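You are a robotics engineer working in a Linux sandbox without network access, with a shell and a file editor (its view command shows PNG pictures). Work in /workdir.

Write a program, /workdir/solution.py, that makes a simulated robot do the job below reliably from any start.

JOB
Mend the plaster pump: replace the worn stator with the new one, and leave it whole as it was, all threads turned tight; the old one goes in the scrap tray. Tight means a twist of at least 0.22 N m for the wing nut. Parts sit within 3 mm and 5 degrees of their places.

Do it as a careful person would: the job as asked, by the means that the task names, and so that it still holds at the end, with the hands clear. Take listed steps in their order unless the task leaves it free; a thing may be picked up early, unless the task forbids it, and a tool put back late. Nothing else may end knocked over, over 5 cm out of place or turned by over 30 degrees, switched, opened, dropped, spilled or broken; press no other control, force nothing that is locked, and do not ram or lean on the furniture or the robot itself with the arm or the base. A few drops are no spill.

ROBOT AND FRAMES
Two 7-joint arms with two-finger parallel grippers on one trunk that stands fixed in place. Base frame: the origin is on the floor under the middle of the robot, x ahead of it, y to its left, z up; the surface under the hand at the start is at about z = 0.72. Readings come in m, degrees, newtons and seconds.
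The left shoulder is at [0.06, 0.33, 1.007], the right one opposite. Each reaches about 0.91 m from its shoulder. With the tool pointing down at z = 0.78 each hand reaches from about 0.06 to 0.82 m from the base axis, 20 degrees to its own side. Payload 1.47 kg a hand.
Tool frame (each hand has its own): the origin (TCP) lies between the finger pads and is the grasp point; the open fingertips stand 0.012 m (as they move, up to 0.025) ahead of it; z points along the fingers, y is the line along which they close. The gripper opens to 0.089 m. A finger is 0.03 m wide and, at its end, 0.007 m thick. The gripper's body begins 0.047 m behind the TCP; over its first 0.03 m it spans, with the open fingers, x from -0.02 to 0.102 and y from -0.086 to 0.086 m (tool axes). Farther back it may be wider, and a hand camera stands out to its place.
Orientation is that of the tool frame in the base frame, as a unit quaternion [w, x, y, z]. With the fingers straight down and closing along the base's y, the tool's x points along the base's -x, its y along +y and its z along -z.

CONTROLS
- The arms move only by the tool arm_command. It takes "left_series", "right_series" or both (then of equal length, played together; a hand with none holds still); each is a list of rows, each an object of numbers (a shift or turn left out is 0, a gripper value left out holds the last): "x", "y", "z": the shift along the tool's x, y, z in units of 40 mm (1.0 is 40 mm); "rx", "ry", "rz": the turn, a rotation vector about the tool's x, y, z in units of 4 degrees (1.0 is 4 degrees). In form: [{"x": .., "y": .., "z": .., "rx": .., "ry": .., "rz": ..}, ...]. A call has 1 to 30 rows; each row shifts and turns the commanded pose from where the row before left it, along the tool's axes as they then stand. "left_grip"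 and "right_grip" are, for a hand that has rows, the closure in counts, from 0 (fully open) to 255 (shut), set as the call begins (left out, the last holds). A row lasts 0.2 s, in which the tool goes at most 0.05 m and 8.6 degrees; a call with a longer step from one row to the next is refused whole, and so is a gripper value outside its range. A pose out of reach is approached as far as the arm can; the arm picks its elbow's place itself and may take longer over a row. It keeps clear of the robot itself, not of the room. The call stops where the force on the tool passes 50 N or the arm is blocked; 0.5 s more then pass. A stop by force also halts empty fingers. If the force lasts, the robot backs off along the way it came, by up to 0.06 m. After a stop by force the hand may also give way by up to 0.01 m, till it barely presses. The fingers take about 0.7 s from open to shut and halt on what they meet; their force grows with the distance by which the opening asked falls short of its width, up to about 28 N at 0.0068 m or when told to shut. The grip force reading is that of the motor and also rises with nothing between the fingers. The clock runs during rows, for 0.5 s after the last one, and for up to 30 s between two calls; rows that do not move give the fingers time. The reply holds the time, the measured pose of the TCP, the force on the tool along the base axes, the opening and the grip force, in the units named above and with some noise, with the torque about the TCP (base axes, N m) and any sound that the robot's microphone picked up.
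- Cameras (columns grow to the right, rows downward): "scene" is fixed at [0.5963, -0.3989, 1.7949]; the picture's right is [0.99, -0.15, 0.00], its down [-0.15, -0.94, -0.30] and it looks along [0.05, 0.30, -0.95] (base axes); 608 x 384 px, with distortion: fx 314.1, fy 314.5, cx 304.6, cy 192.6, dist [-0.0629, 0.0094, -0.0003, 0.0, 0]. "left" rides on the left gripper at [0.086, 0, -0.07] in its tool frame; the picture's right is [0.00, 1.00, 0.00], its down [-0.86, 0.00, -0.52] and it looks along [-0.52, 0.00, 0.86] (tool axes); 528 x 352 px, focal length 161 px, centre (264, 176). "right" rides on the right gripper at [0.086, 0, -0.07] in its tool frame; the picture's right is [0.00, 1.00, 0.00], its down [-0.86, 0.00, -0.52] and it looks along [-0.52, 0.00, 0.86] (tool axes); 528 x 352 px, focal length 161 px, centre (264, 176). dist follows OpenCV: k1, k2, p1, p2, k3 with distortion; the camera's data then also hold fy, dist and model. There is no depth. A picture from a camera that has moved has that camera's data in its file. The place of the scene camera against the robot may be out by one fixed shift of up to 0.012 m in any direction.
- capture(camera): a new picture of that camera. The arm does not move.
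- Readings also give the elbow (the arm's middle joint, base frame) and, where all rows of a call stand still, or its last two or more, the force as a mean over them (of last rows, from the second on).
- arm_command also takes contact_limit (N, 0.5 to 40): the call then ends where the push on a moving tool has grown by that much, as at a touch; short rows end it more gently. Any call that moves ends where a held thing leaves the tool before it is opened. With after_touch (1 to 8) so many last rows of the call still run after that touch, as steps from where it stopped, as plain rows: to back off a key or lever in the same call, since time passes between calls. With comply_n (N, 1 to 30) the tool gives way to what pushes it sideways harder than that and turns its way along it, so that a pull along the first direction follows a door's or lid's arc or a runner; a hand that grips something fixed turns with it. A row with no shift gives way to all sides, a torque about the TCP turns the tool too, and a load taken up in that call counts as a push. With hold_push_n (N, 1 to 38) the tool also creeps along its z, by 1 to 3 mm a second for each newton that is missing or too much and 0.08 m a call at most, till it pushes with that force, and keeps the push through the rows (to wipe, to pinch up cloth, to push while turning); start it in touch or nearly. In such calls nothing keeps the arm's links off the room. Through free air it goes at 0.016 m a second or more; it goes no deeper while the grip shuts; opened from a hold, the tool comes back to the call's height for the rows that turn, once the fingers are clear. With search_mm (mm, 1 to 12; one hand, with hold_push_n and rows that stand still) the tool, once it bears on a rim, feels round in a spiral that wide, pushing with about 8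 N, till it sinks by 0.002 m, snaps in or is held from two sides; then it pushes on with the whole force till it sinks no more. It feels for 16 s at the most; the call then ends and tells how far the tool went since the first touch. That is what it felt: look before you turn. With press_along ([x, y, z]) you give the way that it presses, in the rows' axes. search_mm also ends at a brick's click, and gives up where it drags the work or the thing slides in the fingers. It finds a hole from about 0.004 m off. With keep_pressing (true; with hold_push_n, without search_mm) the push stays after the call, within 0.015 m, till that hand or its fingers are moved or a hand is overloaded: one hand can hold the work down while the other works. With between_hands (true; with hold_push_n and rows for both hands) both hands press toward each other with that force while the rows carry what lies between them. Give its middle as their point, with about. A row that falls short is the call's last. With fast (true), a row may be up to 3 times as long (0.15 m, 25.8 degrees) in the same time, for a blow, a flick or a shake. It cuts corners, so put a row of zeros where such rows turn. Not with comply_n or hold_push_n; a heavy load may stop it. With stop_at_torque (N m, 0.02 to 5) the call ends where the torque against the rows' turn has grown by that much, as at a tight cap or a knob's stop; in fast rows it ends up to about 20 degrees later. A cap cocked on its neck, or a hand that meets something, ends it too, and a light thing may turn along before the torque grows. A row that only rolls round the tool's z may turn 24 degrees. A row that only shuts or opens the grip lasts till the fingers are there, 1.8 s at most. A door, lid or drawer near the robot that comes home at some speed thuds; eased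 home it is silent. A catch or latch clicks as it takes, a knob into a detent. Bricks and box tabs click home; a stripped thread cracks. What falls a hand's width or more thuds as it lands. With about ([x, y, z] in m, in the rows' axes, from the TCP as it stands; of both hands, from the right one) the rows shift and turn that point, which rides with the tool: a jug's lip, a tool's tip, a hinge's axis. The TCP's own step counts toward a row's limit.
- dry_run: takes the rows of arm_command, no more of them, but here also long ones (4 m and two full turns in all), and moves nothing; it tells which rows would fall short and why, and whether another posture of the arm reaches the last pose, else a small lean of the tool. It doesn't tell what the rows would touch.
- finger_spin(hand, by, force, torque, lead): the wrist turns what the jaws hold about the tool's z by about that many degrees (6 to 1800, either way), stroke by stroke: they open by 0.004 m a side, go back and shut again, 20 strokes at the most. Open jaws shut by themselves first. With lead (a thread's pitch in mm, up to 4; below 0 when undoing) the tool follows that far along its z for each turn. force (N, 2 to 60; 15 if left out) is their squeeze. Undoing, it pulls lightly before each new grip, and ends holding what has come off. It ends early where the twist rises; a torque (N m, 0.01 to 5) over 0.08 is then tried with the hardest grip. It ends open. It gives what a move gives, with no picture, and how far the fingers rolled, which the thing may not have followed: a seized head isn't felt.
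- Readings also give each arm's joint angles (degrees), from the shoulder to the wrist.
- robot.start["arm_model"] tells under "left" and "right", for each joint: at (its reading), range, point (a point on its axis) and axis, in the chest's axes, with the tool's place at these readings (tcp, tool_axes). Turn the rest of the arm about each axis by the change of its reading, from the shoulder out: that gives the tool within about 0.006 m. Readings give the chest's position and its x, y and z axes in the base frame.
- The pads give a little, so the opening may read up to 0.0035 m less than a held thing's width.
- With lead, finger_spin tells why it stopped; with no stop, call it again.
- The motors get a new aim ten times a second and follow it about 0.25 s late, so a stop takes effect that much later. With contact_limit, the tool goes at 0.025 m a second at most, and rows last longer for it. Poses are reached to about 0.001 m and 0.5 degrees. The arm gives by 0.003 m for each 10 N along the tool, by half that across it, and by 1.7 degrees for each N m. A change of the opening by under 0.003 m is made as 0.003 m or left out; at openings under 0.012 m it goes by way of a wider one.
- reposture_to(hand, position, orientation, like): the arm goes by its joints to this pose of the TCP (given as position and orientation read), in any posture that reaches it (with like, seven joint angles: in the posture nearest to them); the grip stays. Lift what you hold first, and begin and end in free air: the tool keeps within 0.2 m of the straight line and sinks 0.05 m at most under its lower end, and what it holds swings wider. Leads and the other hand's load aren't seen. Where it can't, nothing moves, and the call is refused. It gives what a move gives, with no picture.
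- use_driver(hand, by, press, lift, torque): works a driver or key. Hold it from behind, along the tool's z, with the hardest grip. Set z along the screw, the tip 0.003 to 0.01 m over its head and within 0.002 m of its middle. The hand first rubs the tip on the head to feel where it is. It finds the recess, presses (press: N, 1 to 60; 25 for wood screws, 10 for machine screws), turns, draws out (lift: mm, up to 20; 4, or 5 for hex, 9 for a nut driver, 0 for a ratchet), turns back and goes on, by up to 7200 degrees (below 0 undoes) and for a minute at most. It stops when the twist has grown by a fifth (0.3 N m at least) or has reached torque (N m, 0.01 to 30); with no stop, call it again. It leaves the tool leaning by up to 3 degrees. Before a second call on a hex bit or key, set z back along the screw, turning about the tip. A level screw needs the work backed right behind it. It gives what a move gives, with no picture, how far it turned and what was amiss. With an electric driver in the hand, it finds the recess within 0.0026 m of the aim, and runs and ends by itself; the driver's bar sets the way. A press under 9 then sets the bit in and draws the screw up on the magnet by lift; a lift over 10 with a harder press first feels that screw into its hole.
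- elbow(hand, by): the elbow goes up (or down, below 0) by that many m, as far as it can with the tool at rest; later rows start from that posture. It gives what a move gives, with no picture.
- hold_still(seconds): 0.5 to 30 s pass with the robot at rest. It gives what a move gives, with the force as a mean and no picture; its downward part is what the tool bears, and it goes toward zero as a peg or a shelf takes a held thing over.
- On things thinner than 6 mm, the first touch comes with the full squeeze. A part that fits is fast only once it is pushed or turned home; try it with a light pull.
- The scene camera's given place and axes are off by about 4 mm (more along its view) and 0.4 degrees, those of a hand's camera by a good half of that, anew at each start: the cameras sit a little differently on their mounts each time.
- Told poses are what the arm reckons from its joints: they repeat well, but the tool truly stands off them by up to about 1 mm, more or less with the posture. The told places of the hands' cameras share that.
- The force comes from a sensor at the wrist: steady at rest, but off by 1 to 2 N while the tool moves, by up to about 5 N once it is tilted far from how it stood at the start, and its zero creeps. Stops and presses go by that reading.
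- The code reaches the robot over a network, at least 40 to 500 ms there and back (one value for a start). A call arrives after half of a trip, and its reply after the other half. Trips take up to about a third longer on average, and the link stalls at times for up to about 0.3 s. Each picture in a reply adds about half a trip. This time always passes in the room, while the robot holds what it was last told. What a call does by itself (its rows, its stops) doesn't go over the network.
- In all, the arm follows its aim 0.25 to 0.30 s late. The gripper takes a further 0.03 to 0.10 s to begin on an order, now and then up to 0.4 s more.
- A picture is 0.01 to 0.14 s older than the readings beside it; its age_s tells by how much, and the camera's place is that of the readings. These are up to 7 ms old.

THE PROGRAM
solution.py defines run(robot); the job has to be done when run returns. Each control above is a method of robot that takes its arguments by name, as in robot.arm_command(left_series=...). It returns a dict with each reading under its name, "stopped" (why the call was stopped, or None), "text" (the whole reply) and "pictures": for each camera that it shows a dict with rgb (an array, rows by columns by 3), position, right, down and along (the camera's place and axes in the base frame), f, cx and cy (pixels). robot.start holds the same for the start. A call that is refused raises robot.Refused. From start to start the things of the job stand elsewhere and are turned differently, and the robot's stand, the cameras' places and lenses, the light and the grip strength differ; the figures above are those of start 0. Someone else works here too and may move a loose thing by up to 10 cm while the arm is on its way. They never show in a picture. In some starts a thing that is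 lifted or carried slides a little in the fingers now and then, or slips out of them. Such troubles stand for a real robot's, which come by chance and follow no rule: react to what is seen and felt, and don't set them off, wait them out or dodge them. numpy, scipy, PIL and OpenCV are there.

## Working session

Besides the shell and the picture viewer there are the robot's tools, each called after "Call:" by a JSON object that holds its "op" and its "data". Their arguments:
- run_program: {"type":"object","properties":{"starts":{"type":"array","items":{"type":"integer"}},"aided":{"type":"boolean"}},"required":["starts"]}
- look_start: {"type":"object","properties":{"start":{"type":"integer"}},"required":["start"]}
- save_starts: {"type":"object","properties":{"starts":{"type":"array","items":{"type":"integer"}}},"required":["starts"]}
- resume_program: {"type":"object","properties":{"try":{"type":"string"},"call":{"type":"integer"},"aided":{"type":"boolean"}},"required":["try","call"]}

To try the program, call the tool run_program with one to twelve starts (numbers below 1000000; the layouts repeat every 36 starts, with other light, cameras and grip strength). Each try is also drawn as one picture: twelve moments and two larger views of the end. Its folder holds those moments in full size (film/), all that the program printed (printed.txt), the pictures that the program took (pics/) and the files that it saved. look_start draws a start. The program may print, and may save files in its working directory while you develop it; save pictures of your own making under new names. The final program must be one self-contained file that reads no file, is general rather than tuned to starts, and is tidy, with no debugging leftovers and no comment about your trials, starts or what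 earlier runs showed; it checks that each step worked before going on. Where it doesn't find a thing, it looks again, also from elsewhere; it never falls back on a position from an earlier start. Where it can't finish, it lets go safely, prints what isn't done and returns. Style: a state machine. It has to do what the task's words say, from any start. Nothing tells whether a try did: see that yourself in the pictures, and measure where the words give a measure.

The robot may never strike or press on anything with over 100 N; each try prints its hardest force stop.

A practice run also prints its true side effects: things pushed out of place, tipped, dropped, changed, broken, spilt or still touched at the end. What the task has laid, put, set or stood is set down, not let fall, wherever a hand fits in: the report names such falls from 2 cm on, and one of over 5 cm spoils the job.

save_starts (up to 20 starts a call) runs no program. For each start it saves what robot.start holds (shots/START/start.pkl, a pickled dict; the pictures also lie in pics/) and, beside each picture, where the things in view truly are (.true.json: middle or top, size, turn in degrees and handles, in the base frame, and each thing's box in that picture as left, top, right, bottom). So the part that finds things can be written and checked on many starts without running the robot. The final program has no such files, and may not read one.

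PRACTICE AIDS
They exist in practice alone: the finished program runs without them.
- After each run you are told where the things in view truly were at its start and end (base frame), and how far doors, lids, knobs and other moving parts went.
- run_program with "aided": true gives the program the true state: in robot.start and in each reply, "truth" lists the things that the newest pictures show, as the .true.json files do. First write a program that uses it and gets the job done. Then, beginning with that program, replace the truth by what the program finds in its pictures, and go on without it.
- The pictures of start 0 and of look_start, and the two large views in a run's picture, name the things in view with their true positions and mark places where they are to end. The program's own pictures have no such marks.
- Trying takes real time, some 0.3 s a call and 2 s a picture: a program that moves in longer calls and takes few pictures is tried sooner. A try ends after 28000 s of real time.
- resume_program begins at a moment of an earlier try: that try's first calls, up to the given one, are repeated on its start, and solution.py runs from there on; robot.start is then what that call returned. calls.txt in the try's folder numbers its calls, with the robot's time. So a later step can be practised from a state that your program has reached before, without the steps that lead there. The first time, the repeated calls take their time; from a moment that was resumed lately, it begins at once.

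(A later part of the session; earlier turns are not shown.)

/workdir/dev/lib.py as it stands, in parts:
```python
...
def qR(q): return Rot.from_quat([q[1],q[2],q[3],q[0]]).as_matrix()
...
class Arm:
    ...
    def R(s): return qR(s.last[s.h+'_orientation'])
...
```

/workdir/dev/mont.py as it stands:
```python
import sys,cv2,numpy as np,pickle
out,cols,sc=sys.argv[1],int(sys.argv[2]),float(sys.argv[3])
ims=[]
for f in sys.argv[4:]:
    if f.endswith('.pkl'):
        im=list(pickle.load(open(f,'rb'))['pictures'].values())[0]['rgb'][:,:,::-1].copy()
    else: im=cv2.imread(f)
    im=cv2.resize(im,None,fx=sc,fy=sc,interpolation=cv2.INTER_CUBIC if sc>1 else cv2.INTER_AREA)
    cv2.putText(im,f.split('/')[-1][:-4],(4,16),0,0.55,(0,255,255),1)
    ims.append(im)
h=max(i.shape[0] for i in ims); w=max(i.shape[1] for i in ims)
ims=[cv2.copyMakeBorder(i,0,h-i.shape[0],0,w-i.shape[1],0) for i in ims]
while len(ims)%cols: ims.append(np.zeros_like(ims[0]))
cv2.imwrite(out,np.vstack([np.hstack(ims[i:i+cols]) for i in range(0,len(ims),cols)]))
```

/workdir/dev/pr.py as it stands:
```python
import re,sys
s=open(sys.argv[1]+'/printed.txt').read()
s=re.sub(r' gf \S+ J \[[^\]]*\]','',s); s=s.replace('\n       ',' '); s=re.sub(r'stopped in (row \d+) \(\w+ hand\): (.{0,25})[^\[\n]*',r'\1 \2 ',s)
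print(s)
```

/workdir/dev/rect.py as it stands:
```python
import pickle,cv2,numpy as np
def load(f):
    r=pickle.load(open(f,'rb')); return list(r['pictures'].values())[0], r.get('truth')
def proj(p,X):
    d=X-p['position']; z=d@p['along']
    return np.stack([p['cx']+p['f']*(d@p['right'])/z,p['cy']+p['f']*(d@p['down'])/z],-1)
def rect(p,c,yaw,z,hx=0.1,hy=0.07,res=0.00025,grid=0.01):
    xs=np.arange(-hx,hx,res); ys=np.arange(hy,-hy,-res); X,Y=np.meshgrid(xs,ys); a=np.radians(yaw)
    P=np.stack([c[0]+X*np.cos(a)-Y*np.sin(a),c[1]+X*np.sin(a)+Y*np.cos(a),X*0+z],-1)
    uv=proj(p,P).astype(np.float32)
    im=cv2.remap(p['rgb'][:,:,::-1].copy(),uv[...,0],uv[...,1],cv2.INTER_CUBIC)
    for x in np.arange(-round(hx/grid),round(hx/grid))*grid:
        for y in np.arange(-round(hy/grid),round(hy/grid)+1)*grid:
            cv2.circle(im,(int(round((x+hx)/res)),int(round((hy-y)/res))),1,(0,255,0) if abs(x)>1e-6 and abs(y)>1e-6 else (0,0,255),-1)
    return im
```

```bash
cd /workdir; cat runs/013_start0/solution.py | tail -32; python3 dev/pr.py runs/013_start0 | cut -c1-250 | tail -42; python3 dev/pr.py runs/014_start0 | cut -c1-250 | head -24
```

```text
import time
C=np.array([0.658,-0.141,0.])
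def L(x,y,z): return C+Rz(-45)@np.array([x,y,z])
def t1(a): print('      ',[(t['centre'],t['yaw'],t['tilt']) for t in a.last['truth'] if t['name']=='wing nut' and t['centre'][2]>0.8])
def run(robot):
    t0=time.time()
    a=Arm(robot,'right'); a.cR=down(-45); a.cp=L(-0.058,0,0.915)
    def up(z): a.move(np.r_[a.cp[:2],z])
    for off in ((0.004,0),(0.003,0),(0.002,0),(0,0.002),(0,0.0012),(0.001,0)):
        a.move(L(-0.058+off[0],off[1],0.913))
        a.move(L(-0.058+off[0],off[1],0.897),step=0.002,contact_limit=4); a.show('in %s'%(off,)); t1(a)
        up(0.913)
    n=L(-0.0575,0,0)
    a.move(n+[0,0,0.913]); a.move(n+[0,0,0.897],step=0.002,contact_limit=4); a.show('in'); t1(a)
    z=a.cp[2]
    for k in range(16):
        a.move(n+[0,0,z-(0.002 if k<2 else 0)],down(-45),grip=255 ,still=1)
        if k<11:
            roll(a,-180,-0.000625,still=2); a.show('turn %d'%k); t1(a)
            if k<3:
                a.move(a.cp+[0,0,0.005],still=2); a.show('pull'); t1(a); a.move(a.cp-[0,0,0.005])
        else:
            for j in range(6):
                roll(a,-30,-0.0001,per=5,still=2,stop_at_torque=0.1); a.show('slow %d'%k); t1(a)
                if a.last['stopped']: break
            if a.last['stopped']: break
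        z-=0.000625
        a.cmd([{}]*2+[{'rz':-22.5/4}]*8,110); a.cR=down(-45)
    for j in range(16):
        roll(a,-5,per=2.5,still=2); a.show('tight'); t1(a)
        if abs(a.last['right_torque'][2])>0.9: break
    print(time.time()-t0)
slow 12 t 439.4 p [0.6168, -0.1002, 0.9001] yaw -74.9 F [0.2, -0.3, 0.3] T [0.01, 0.02, 0.02] open 0.0044  [([0.617, -0.1, 0.867], 105.0, 0)]
slow 12 t 441.7 p [0.6173, -0.1004, 0.8999] yaw -105.0 F [0.6, 0.0, 0.8] T [-0.02, 0.05, 0.02] open 0.0044  [([0.617, -0.1, 0.867], 75.0, 0)]
slow 12 t 444.4 p [0.6176, -0.1006, 0.8998] yaw -134.8 F [0.7, 0.0, 0.4] T [-0.03, 0.06, 0.02] open 0.0044  [([0.617, -0.1, 0.867], 45.0, 0)]
slow 12 t 446.8 p [0.6178, -0.1009, 0.8997] yaw -165.1 F [2.6, -1.6, 0.6] T [0.01, 0.01, 0.03] open 0.0044  [([0.617, -0.1, 0.867], 15.0, 0)]
slow 12 t 449.5 p [0.6176, -0.101, 0.8995] yaw 164.9 F [2.8, -2.1, 0.2] T [0.02, 0.04, 0.06] open 0.0044  [([0.617, -0.1, 0.867], -15.0, 0)]
slow 12 t 451.8 p [0.6175, -0.1014, 0.8995] yaw 135.2 F [2.8, -1.5, 0.2] T [0.0, 0.07, 0.06] open 0.0044  [([0.617, -0.1, 0.867], -45.0, 0)]
slow 13 t 459.3 p [0.6169, -0.1005, 0.8995] yaw -74.9 F [0.6, -0.6, 0.8] T [0.05, 0.04, 0.0] open 0.0044  [([0.617, -0.1, 0.867], -75.0, 0)]
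slow 13 t 463.2 p [0.6172, -0.1005, 0.8994] yaw -105.1 F [0.3, -0.3, 0.0] T [0.04, 0.01, 0.03] open 0.0044  [([0.617, -0.1, 0.867], -105.0, 0)]
slow 13 t 465.5 p [0.6174, -0.1007, 0.8993] yaw -135.0 F [-0.8, -2.6, 0.5] T [0.06, 0.01, 0.04] open 0.0044  [([0.617, -0.1, 0.867], -135.0, 0)]
slow 13 t 467.8 p [0.6174, -0.1008, 0.8992] yaw -165.1 F [2.7, -2.5, 0.6] T [0.05, 0.09, 0.05] open 0.0044  [([0.617, -0.1, 0.867], -165.0, 0)]
slow 13 t 470.2 p [0.6175, -0.101, 0.8992] yaw 165.2 F [2.4, -2.2, 0.4] T [-0.05, 0.04, 0.06] open 0.0044  [([0.617, -0.1, 0.866], 165.0, 0)]
slow 13 t 472.5 p [0.6173, -0.1012, 0.8991] yaw 135.2 F [3.2, -2.8, 0.3] T [0.1, 0.15, 0.06] open 0.0044  [([0.617, -0.1, 0.866], 135.0, 0)]
slow 14 t 480.2 p [0.617, -0.1007, 0.9008] yaw -75.2 F [-1.5, -2.9, 2.5] T [0.03, 0.14, 0.05] open 0.0039  [([0.617, -0.1, 0.866], 105.0, 0)]
slow 14 t 482.5 p [0.6172, -0.1007, 0.9007] yaw -104.8 F [-2.7, -2.7, 2.7] T [0.0, 0.1, 0.03] open 0.0039  [([0.617, -0.1, 0.866], 75.0, 0)]
slow 14 t 484.8 p [0.6173, -0.1008, 0.9006] yaw -135.0 F [-3.0, -2.6, 2.3] T [-0.03, 0.04, 0.02] open 0.0039  [([0.617, -0.1, 0.866], 45.0, 0)]
slow 14 t 487.1 p [0.6174, -0.1008, 0.9005] yaw -165.1 F [-2.6, -2.6, 2.9] T [-0.02, 0.1, 0.05] open 0.0039  [([0.617, -0.1, 0.866], 15.0, 0)]
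slow 14 t 489.5 p [0.6174, -0.101, 0.9005] yaw 164.9 F [-1.2, -2.2, 1.1] T [-0.06, 0.12, 0.05] open 0.0039  [([0.617, -0.1, 0.866], -15.0, 0)]
slow 14 t 491.8 p [0.6174, -0.1011, 0.9003] yaw 135.0 F [-1.6, -2.3, 1.1] T [-0.01, 0.12, 0.04] open 0.0039  [([0.617, -0.1, 0.866], -45.0, 0)]
slow 15 t 499.1 p [0.6168, -0.1, 0.8998] yaw -74.7 F [-2.6, -1.3, 0.9] T [-0.01, 0.09, 0.05] open 0.0044  [([0.617, -0.1, 0.866], -75.0, 0)]
slow 15 t 501.4 p [0.6171, -0.1001, 0.9] yaw -104.8 F [0.5, -0.2, 0.3] T [0.0, 0.07, 0.01] open 0.0044  [([0.617, -0.1, 0.865], -105.0, 0)]
slow 15 t 504.1 p [0.6175, -0.1003, 0.8999] yaw -135.0 F [0.2, -0.4, 0.3] T [0.02, 0.01, 0.05] open 0.0044  [([0.617, -0.1, 0.865], -135.0, 0)]
slow 15 t 506.4 p [0.6176, -0.1006, 0.8998] yaw -164.9 F [2.2, -1.9, 0.4] T [-0.02, 0.06, 0.04] open 0.0044  [([0.617, -0.1, 0.865], -165.0, 0)]
slow 15 t 508.7 p [0.6177, -0.1014, 0.8997] yaw 164.8 F [2.8, -3.0, 1.0] T [0.0, 0.08, -0.02] open 0.0044  [([0.617, -0.1, 0.865], 165.0, 0)]
slow 15 t 511.8 p [0.6175, -0.1017, 0.8996] yaw 134.8 F [1.6, -4.0, 1.2] T [0.01, 0.11, 0.0] open 0.0044  [([0.617, -0.1, 0.865], 135.0, 0)]
tight t 516.8 p [0.6175, -0.0994, 0.9002] yaw -49.9 F [0.5, 0.0, 0.6] T [-0.03, 0.08, 0.01] open 0.0504  [([0.617, -0.1, 0.865], 135.0, 0)]
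tight t 518.3 p [0.6175, -0.0996, 0.9001] yaw -54.9 F [0.5, -0.2, 0.7] T [0.01, 0.07, 0.01] open 0.0504  [([0.617, -0.1, 0.865], 135.0, 0)]
tight t 519.8 p [0.617, -0.0996, 0.9001] yaw -59.9 F [0.3, -0.2, 0.3] T [0.01, 0.04, 0.01] open 0.0504  [([0.617, -0.1, 0.865], 135.0, 0)]
tight t 521.4 p [0.617, -0.0995, 0.9] yaw -65.0 F [0.5, -0.1, 0.3] T [0.0, 0.07, 0.01] open 0.0504  [([0.617, -0.1, 0.865], 135.0, 0)]
tight t 522.9 p [0.6171, -0.0996, 0.8999] yaw -69.8 F [0.4, -0.1, 0.5] T [-0.01, 0.07, 0.02] open 0.0504  [([0.617, -0.1, 0.865], 135.0, 0)]
tight t 524.4 p [0.617, -0.0996, 0.8998] yaw -75.0 F [0.5, -0.1, 0.7] T [0.0, 0.07, 0.01] open 0.0504  [([0.617, -0.1, 0.865], 135.0, 0)]
tight t 525.9 p [0.617, -0.0996, 0.9001] yaw -80.2 F [0.4, 0.0, 0.2] T [-0.02, 0.06, 0.01] open 0.0504  [([0.617, -0.1, 0.865], 135.0, 0)]
tight t 527.4 p [0.6171, -0.0999, 0.8999] yaw -85.2 F [0.7, 0.2, 0.5] T [-0.05, 0.11, 0.0] open 0.0504  [([0.617, -0.1, 0.865], 135.0, 0)]
tight t 528.9 p [0.617, -0.0996, 0.9] yaw -90.0 F [0.7, -0.1, 0.3] T [-0.02, 0.1, 0.01] open 0.0504  [([0.617, -0.1, 0.865], 135.0, 0)]
tight t 530.4 p [0.6171, -0.0998, 0.8999] yaw -94.9 F [0.9, 0.1, 0.4] T [-0.04, 0.13, 0.01] open 0.0504  [([0.617, -0.1, 0.865], 135.0, 0)]
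tight t 531.9 p [0.6172, -0.0993, 0.8999] yaw -100.0 F [0.1, 0.2, 0.4] T [-0.05, 0.01, 0.01] open 0.0504  [([0.617, -0.1, 0.865], 135.0, 0)]
tight t 533.5 p [0.6171, -0.0996, 0.8999] yaw -105.0 F [0.5, -0.5, 0.3] T [0.05, 0.07, 0.01] open 0.0504  [([0.617, -0.1, 0.865], 135.0, 0)]
tight t 535.0 p [0.6169, -0.0998, 0.9006] yaw -110.1 F [0.6, -0.1, 0.2] T [-0.02, 0.08, 0.0] open 0.0504  [([0.617, -0.1, 0.865], 135.0, 0)]
tight t 536.5 p [0.6169, -0.1, 0.9003] yaw -114.8 F [0.5, -0.5, 0.7] T [0.04, 0.07, 0.01] open 0.0504  [([0.617, -0.1, 0.865], 135.0, 0)]
tight t 538.1 p [0.6168, -0.0994, 0.9002] yaw -120.0 F [0.0, 1.5, 0.4] T [-0.02, 0.1, 0.03] open 0.0504  [([0.617, -0.1, 0.865], 135.0, 0)]
tight t 539.6 p [0.6171, -0.0986, 0.9005] yaw -125.0 F [0.3, 2.6, 0.4] T [0.0, 0.17, 0.06] open 0.0499  [([0.617, -0.1, 0.865], 135.0, 0)]
522.6381034851074

over t 302.6 p [0.6198, -0.1014, 0.9123] yaw -45.1 F [0.3, -0.3, 0.1] T [0.02, 0.03, 0.02] open 0.0044  [([0.658, -0.141, 0.869], -45.0, 0), ([0.619, -0.101, 0.884], 135.0, 1)]
search (0.003, 0.001) t 309.6 p [0.6169, -0.1011, 0.9037] yaw -45.2 F [1.0, -0.2, 1.0] T [0.05, 0.1, 0.01] open 0.0044 row 3 it sank and bears again,  
     ['the right tool went since the first touch: [-0.0029, 0.0002, -0.0056]'] [([0.658, -0.141, 0.869], -45.0, 0), ([0.617, -0.1, 0.875], 135.0, 0)]
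over t 311.6 p [0.6179, -0.1022, 0.9116] yaw -45.2 F [0.5, -0.4, 0.2] T [0.04, 0.06, 0.01] open 0.0044  [([0.658, -0.141, 0.869], -45.0, 0), ([0.618, -0.101, 0.883], 135.0, 0)]
search (0.0015, -0.001) t 317.7 p [0.6168, -0.1014, 0.9037] yaw -45.2 F [0.9, 0.3, 0.9] T [0.04, 0.07, 0.01] open 0.0044 row 3 it sank and bears again,  
     ['the right tool went since the first touch: [-0.0003, -0.0002, -0.0001]'] [([0.658, -0.141, 0.869], -45.0, 0), ([0.617, -0.1, 0.875], 135.0, 0)]
turn 0 t 320.1 p [0.6164, -0.1009, 0.903] yaw 135.0 F [0.6, 0.5, -0.6] T [-0.07, -0.04, 0.02] open 0.0044  [([0.658, -0.141, 0.869], -45.0, 0), ([0.617, -0.1, 0.874], -45.0, 0)]
turn 1 t 326.7 p [0.617, -0.1013, 0.9006] yaw 134.6 F [-1.1, -3.3, 2.4] T [-0.03, 0.18, 0.05] open 0.0044  [([0.658, -0.141, 0.869], -45.0, 0), ([0.617, -0.1, 0.874], 135.0, 0)]
turn 10 t 390.0 p [0.617, -0.1014, 0.8947] yaw 134.8 F [-0.5, -2.8, 1.3] T [-0.15, 0.04, 0.04] open 0.0044  [([0.658, -0.141, 0.869], -45.0, 0), ([0.617, -0.1, 0.868], -45.0, 0)]
over t 409.1 p [0.6986, -0.1813, 0.9133] yaw -45.0 F [0.3, -0.5, -0.1] T [0.05, 0.04, 0.02] open 0.0044  [([0.658, -0.141, 0.869], -45.0, 0), ([0.617, -0.1, 0.868], -45.0, 0), ([0.697, -0.179, 0.887], 135.0, 0)]
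search (0, 0.0015) t 414.8 p [0.6998, -0.1845, 0.9019] yaw -45.0 F [0.9, 0.7, 0.6] T [-0.06, 0.04, 0.02] open 0.0044 row 3 it sank and bears again,  
     ['the right tool went since the first touch: [0.0003, -0.0028, -0.0056]'] [([0.658, -0.141, 0.869], -45.0, 0), ([0.617, -0.1, 0.868], -45.0, 0), ([0.699, -0.182, 0.875], 135.0, 0)]
turn 0 t 417.1 p [0.6974, -0.1821, 0.9012] yaw 135.1 F [-5.3, 1.3, 1.3] T [-0.05, 0.13, 0.04] open 0.0044  [([0.658, -0.141, 0.869], -45.0, 0), ([0.617, -0.1, 0.868], -45.0, 0), ([0.699, -0.182, 0.874], -45.0, 0)]
turn 1 t 424.6 p [0.6987, -0.1832, 0.9011] yaw 135.1 F [-1.9, -2.2, 4.5] T [-0.13, 0.11, 0.05] open 0.0044  [([0.658, -0.141, 0.869], -45.0, 0), ([0.617, -0.1, 0.868], -45.0, 0), ([0.699, -0.182, 0.874], 135.0, 0)]
turn 10 t 492.4 p [0.6988, -0.1834, 0.8946] yaw 135.0 F [-1.0, -3.0, 3.3] T [-0.13, 0.15, 0.04] open 0.0044  [([0.658, -0.141, 0.869], -45.0, 0), ([0.617, -0.1, 0.868], -45.0, 0), ([0.699, -0.182, 0.868], -45.0, 0)]
x t 500.0 p [0.6987, -0.183, 0.8945] yaw 164.6 F [-3.2, -3.2, 3.0] T [-0.1, 0.04, 0.05] open 0.0044  [([0.658, -0.141, 0.869], -45.0, 0), ([0.617, -0.1, 0.868], -45.0, 0), ([0.699, -0.182, 0.868], 165.0, 0)]
B t 501.5 p [0.6987, -0.183, 0.8945] yaw 154.7 F [-3.6, -2.8, 3.3] T [-0.11, 0.09, 0.05] open 0.0044  [([0.658, -0.141, 0.869], -45.0, 0), ([0.617, -0.1, 0.868], -45.0, 0), ([0.699, -0.182, 0.868], 155.0, 0)]
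B t 503.0 p [0.6983, -0.1831, 0.8944] yaw 144.6 F [-3.3, -3.2, 3.4] T [-0.17, 0.07, 0.03] open 0.0044  [([0.658, -0.141, 0.869], -45.0, 0), ([0.617, -0.1, 0.868], -45.0, 0), ([0.699, -0.182, 0.867], 145.0, 0)]
B t 504.5 p [0.6983, -0.183, 0.8944] yaw 134.7 F [-1.2, -3.4, 2.9] T [0.02, 0.08, 0.04] open 0.0044  [([0.658, -0.141, 0.869], -45.0, 0), ([0.617, -0.1, 0.868], -45.0, 0), ([0.699, -0.182, 0.867], 135.0, 0)]
B t 506.0 p [0.6982, -0.183, 0.8943] yaw 124.6 F [-1.5, -3.2, 3.2] T [-0.13, 0.06, 0.02] open 0.0044  [([0.658, -0.141, 0.869], -45.0, 0), ([0.617, -0.1, 0.868], -45.0, 0), ([0.699, -0.182, 0.867], 125.0, 0)]
B t 507.6 p [0.6984, -0.1831, 0.8943] yaw 114.7 F [-3.0, -3.2, 3.2] T [-0.18, 0.1, 0.05] open 0.0044  [([0.658, -0.141, 0.869], -45.0, 0), ([0.617, -0.1, 0.868], -45.0, 0), ([0.699, -0.182, 0.867], 115.0, 0)]
B t 509.1 p [0.6983, -0.1831, 0.8943] yaw 104.9 F [-0.8, -2.8, 2.9] T [-0.19, 0.11, 0.05] open 0.0044  [([0.658, -0.141, 0.869], -45.0, 0), ([0.617, -0.1, 0.868], -45.0, 0), ([0.699, -0.182, 0.867], 105.0, 0)]
B t 510.6 p [0.6983, -0.1831, 0.8943] yaw 95.0 F [-1.0, -2.7, 3.3] T [-0.24, 0.08, 0.05] open 0.0044  [([0.658, -0.141, 0.869], -45.0, 0), ([0.617, -0.1, 0.868], -45.0, 0), ([0.699, -0.182, 0.867], 95.0, 0)]
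B t 512.1 p [0.6983, -0.183, 0.8942] yaw 84.6 F [-0.2, -3.0, 3.4] T [-0.23, 0.14, 0.05] open 0.0044  [([0.658, -0.141, 0.869], -45.0, 0), ([0.617, -0.1, 0.868], -45.0, 0), ([0.699, -0.182, 0.867], 85.0, 0)]
```

```bash
cd /workdir; ls runs/008_start0 runs/009_start0 runs/009_start0/pics runs/008_start0/pics; python3 - <<'E'
import sys; sys.path.insert(0,'dev')
from rect import *
import glob
ims=[]
def crop(f,c,h=40,s=5):
    p,t=load(f); im=cv2.getRectSubPix(p['rgb'][:,:,::-1].copy(),(2*h,2*h),c); return cv2.resize(im,(400,400),interpolation=cv2.INTER_CUBIC)
ims=[crop('runs/011_start0/v2.pkl',(352,175),30),crop('runs/011_start0/v4.pkl',(158,180),45),crop('runs/010_start0/v0a.pkl',(265,200),35),crop('runs/010_start0/v1a.pkl',(265,125),45),
crop('runs/010_start0/v0b.pkl',(265,175),30),crop('runs/014_start0/v0.pkl',(266,215),60),crop('runs/011_start0/v4.pkl',(65,150),70),crop('runs/011_start0/v2.pkl',(266,160),75),
crop('runs/012_start0/v1.pkl',(264,150),40),crop('runs/012_start0/v2.pkl',(266,215),80),crop('runs/011_start0/v1.pkl',(266,200),100),crop('runs/012_start0/v0.pkl',(266,145),85)]
cv2.imwrite('/tmp/a.png',np.vstack([np.hstack(ims[i:i+4]) for i in range(0,12,4)]))
E
python3 dev/mont.py /tmp/b.png 3 1 runs/003_start0/v?.pkl
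```

```text
runs/008_start0:
calls.txt
film
film.png
pics
printed.txt
solution.py
v0.pkl
v1.pkl

runs/008_start0/pics:
000_left.json
000_left.png
000_right.json
000_right.png
000_scene.json
000_scene.png
004_right.json
004_right.png
045_right.json
045_right.png

runs/009_start0:
calls.txt
film
film.png
pics
printed.txt
solution.py
v0.pkl
v1.pkl
v2.pkl
v3.pkl

runs/009_start0/pics:
046_right.json
046_right.png
049_right.json
049_right.png
052_right.json
052_right.png
056_right.json
056_right.png
060_right.json
060_right.png
```

View /tmp/a.png

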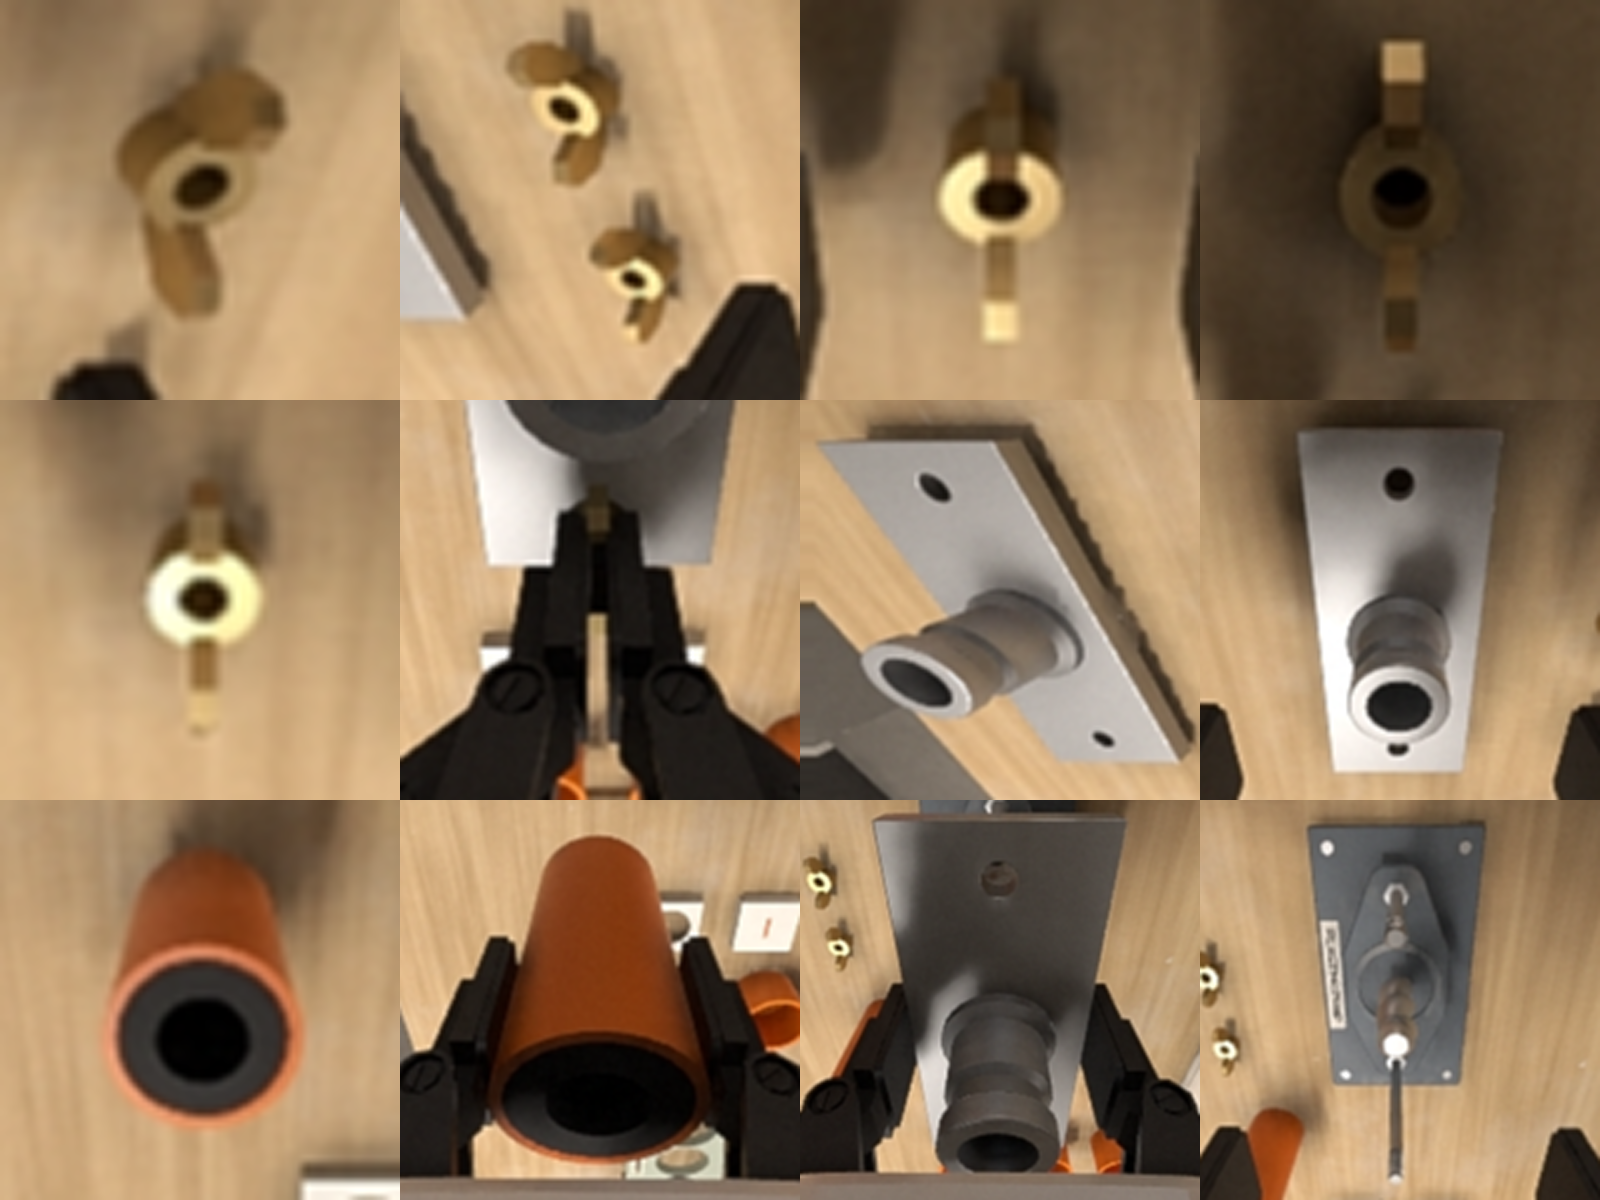

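View /tmp/b.png

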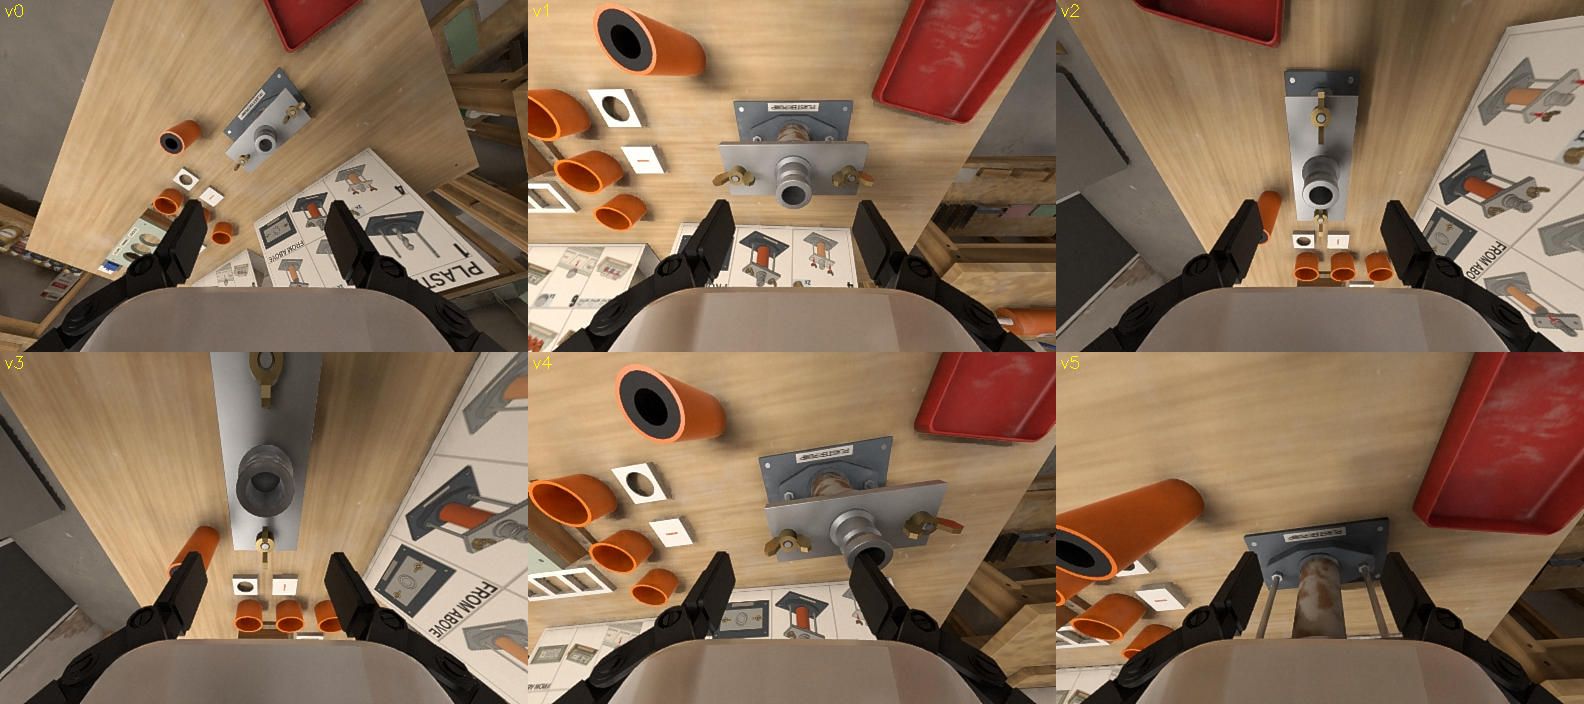

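```bash
cd /workdir; python3 - <<'E'
import sys; sys.path.insert(0,'dev')
from rect import *
def vrect(f,c,yaw,z0,off,hx=0.03,h=0.04,res=0.0001,g=0.005):
    p,t=load(f); a=np.radians(yaw); u=np.array([np.cos(a),np.sin(a),0]); n=np.array([-u[1],u[0],0]); c=np.array([c[0],c[1],z0])
    c=c+n*off*np.sign((p['position']-c)@n)
    X,Z=np.meshgrid(np.arange(-hx,hx,res),np.arange(h-0.01,-0.01,-res))
    uv=proj(p,c+X[...,None]*u+Z[...,None]*[0,0,1]).astype(np.float32)
    im=cv2.remap(p['rgb'][:,:,::-1].copy(),uv[...,0],uv[...,1],cv2.INTER_CUBIC)[:round(h/res),:round(2*hx/res)]
    for x in np.arange(-round(hx/g),round(hx/g))*g:
        for z in np.arange(-2,round(h/g))*g: cv2.circle(im,(int(round((x+hx)/res)),int(round((h-0.01-z)/res))),1,(0,255,0) if abs(x)>1e-6 and abs(z)>1e-6 else (0,0,255),-1)
    return im
p,t=load('runs/011_start0/v2.pkl'); print([(x['centre'],x['yaw']) for x in t if x['name']=='wing nut'])
n=[x for x in t if x['name']=='wing nut'][0]
ims=[vrect('runs/011_start0/v2.pkl',n['centre'],-45,0.72,0.0022),vrect('runs/003_start0/v4.pkl',(0.617,-0.1),-45,0.856,0.0022),vrect('runs/003_start0/v4.pkl',(0.699,-0.182),-45,0.856,0.0022),vrect('runs/003_start0/v1.pkl',(0.699,-0.182),-45,0.856,0.0022)]
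cv2.imwrite('/tmp/a.png',np.vstack([np.hstack(ims[:2]),np.hstack(ims[2:])]))
E
python3 dev/mont.py /tmp/b.png 2 1.5 runs/008_start0/v1.pkl runs/009_start0/v{0,1,2}.pkl
```

```text
[([0.558, -0.238, 0.731], 135.0), ([0.6, -0.28, 0.731], 135.0)]
```

View /tmp/a.png

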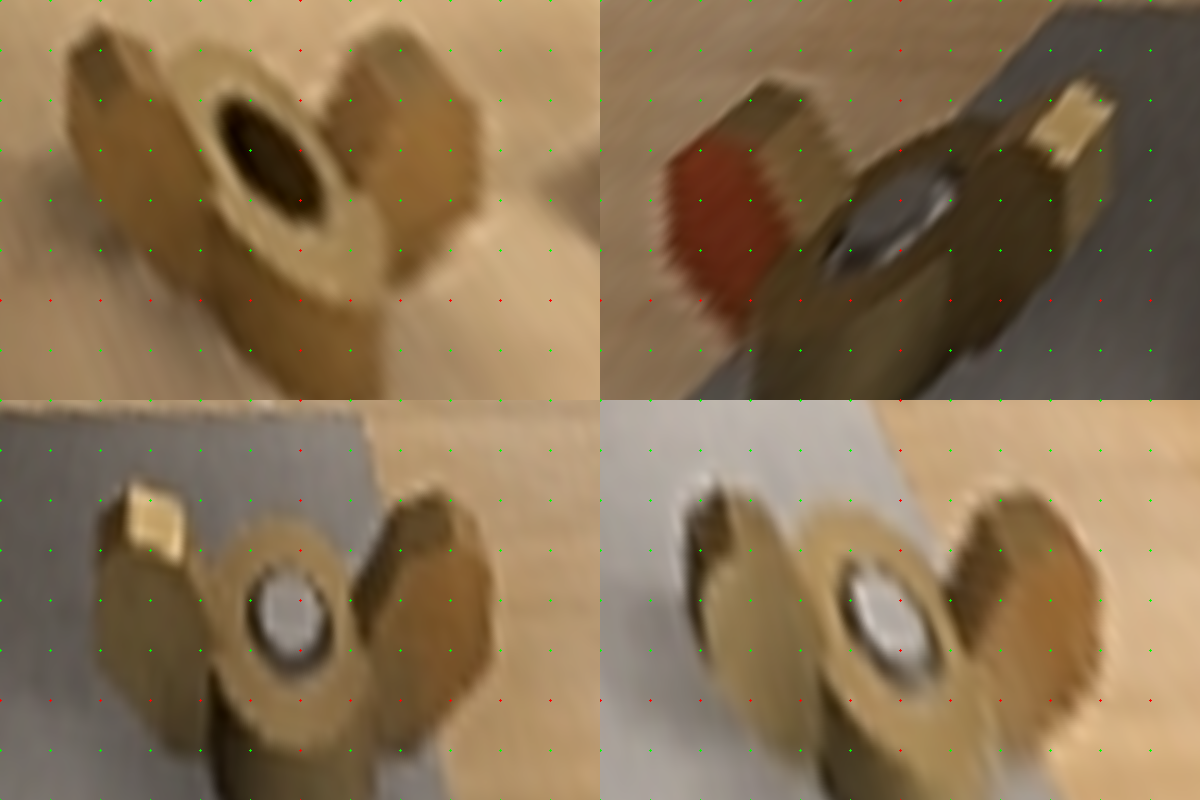

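View /tmp/b.png

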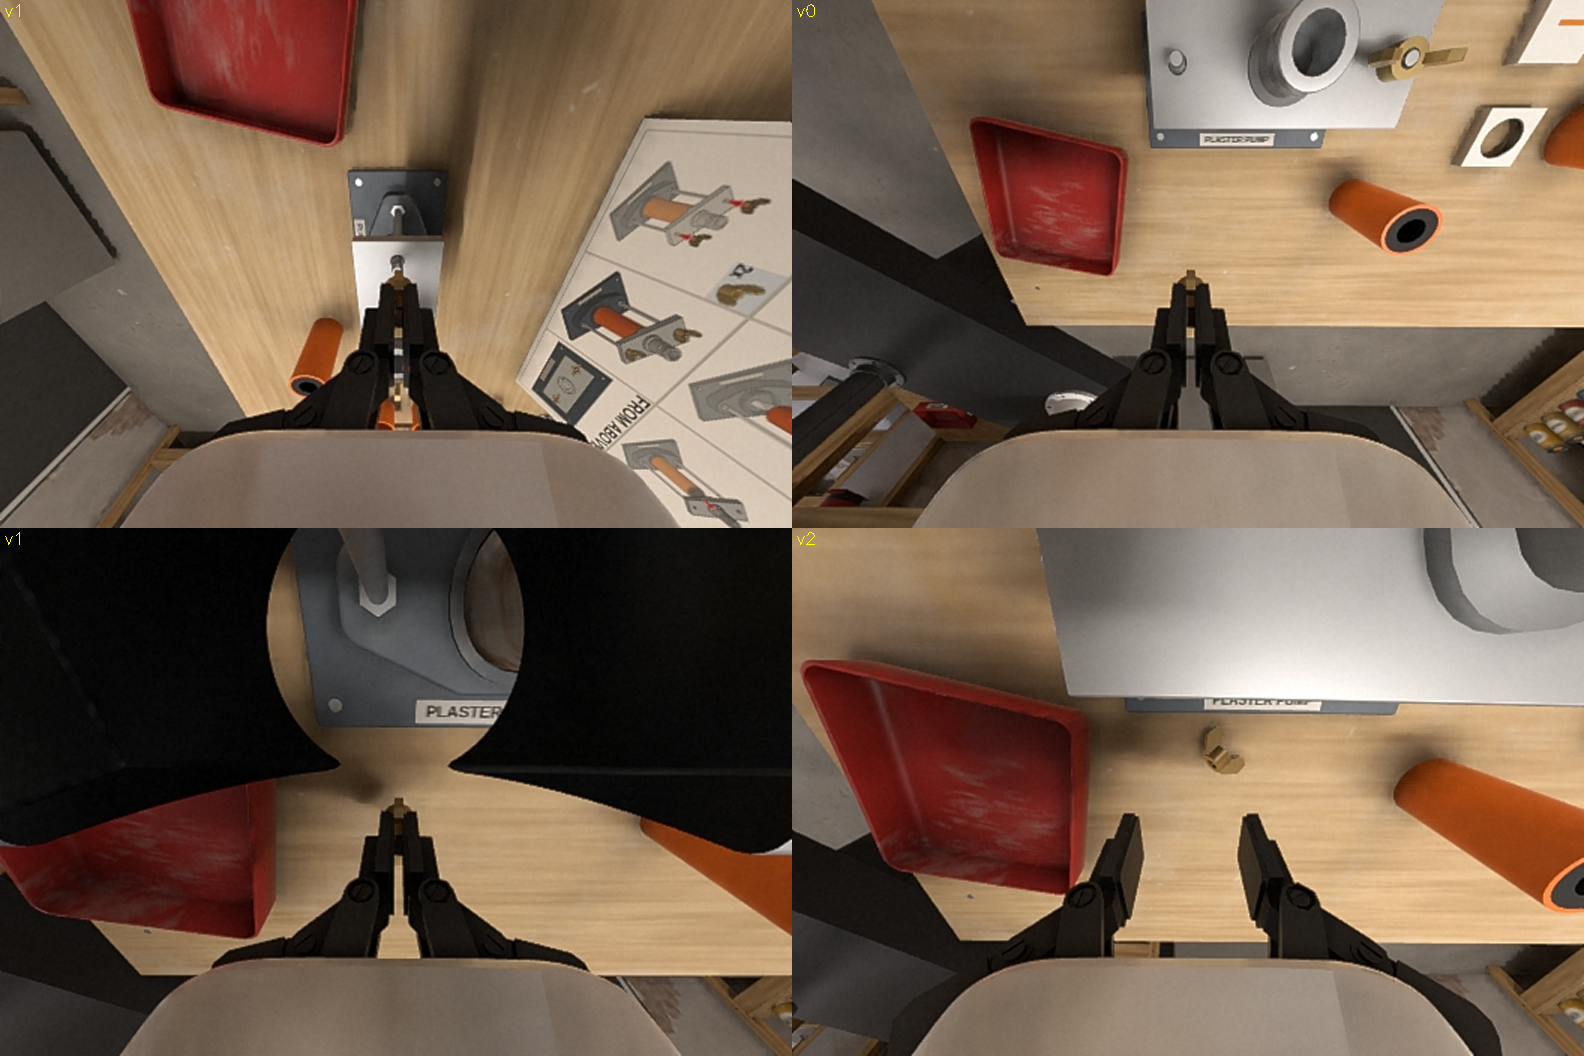

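```bash
cd /workdir; python3 - <<'E'
import sys; sys.path.insert(0,'dev')
from lib import *
for i in range(0,36,3):
    s=pickle.load(open(f'shots/{i}/start.pkl','rb'))
    for h in ('left','right'):
        p=s['pictures'][h]; R=qR(s[h+'_orientation']); print(i,h,np.round(R.T@(p['position']-s[h+'_position']),4),np.round(R.T@p['along'],3),np.round(s[h+'_position'],2),end=' | ')
    print(np.round(s['chest position'],3))
print({k:v for k,v in s['pictures']['scene'].items() if k!='rgb'})
E
python3 dev/mont.py /tmp/a.png 4 0.75 $(for i in 0 2 4 7 11 13 17 20; do echo shots/$i/pics/000_left.png shots/$i/pics/000_right.png; done)
```

```text
0 left [ 0.0866  0.0003 -0.0709] [-0.516 -0.001  0.857] [0.32 0.04 1.16] | 0 right [ 0.0858  0.0002 -0.0706] [-0.516  0.     0.857] [ 0.37 -0.28  1.13] | [0.    0.    1.007]
3 left [ 0.0845 -0.0007 -0.0707] [-0.518  0.     0.855] [0.35 0.3  1.13] | 3 right [ 0.0856 -0.0003 -0.071 ] [-0.517 -0.002  0.856] [ 0.39 -0.07  1.09] | [0.    0.    1.007]
6 left [ 0.086   0.001  -0.0708] [-0.516  0.001  0.857] [0.39 0.06 1.09] | 6 right [ 0.0856  0.     -0.0709] [-0.516  0.001  0.856] [ 0.39 -0.39  1.08] | [-0.     0.     1.007]
9 left [ 0.0842  0.0004 -0.0709] [-0.516 -0.     0.856] [0.38 0.08 1.15] | 9 right [ 0.0855 -0.0004 -0.071 ] [-0.517 -0.     0.856] [ 0.4  -0.23  1.1 ] | [-0.     0.     1.007]
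12 left [ 0.0844  0.0009 -0.071 ] [-0.518 -0.     0.855] [0.46 0.07 1.16] | 12 right [ 0.0854 -0.0001 -0.0713] [-0.518 -0.     0.855] [ 0.49 -0.42  1.09] | [ 0.    -0.     1.007]
15 left [ 0.0848  0.0011 -0.0709] [-0.517  0.     0.856] [0.39 0.51 1.11] | 15 right [ 0.0856 -0.0003 -0.0712] [-0.517 -0.001  0.856] [0.39 0.05 1.1 ] | [0.    0.    1.007]
18 left [ 0.0846  0.0003 -0.0707] [-0.517  0.     0.856] [0.42 0.39 1.1 ] | 18 right [ 0.0857 -0.0001 -0.071 ] [-0.517 -0.     0.856] [0.32 0.04 1.16] | [ 0.    -0.     1.007]
21 left [ 0.0867 -0.0003 -0.0705] [-0.517 -0.     0.856] [0.41 0.43 1.05] | 21 right [ 0.0858  0.     -0.0706] [-0.516 -0.     0.857] [ 0.46 -0.02  1.09] | [0.    0.    1.007]
24 left [ 0.0857  0.0011 -0.0706] [-0.517 -0.001  0.856] [0.41 0.43 1.08] | 24 right [ 0.0856  0.     -0.071 ] [-0.516  0.     0.856] [0.32 0.05 1.16] | [-0.     0.     1.007]
27 left [ 0.0846 -0.0002 -0.0707] [-0.518  0.     0.856] [0.38 0.41 1.15] | 27 right [ 0.0854 -0.0004 -0.071 ] [-0.517  0.     0.856] [0.46 0.   1.07] | [-0.     0.     1.007]
30 left [ 0.0848  0.0009 -0.0705] [-0.517 -0.     0.856] [0.37 0.13 1.12] | 30 right [ 0.0856 -0.0001 -0.0709] [-0.517  0.     0.856] [ 0.41 -0.29  1.08] | [0.    0.    1.007]
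33 left [ 0.0859  0.0007 -0.0708] [-0.518 -0.001  0.856] [0.38 0.09 1.08] | 33 right [ 0.0853  0.0001 -0.0709] [-0.518 -0.001  0.856] [ 0.38 -0.27  1.09] | [-0.    -0.     1.007]
{'position': array([ 0.7313, -0.6791,  1.5624]), 'right': array([0.9615, 0.2748, 0.    ]), 'down': array([ 0.1934, -0.6767, -0.7104]), 'along': array([-0.1952,  0.6831, -0.7038]), 'f': 482.2, 'cx': 304.6, 'cy': 192.6, 'fy': 482.9, 'dist': array([-0.0629,  0.0094, -0.0003,  0.    ,  0.    ]), 'model': 'radial', 'age_s': 0.038}
```

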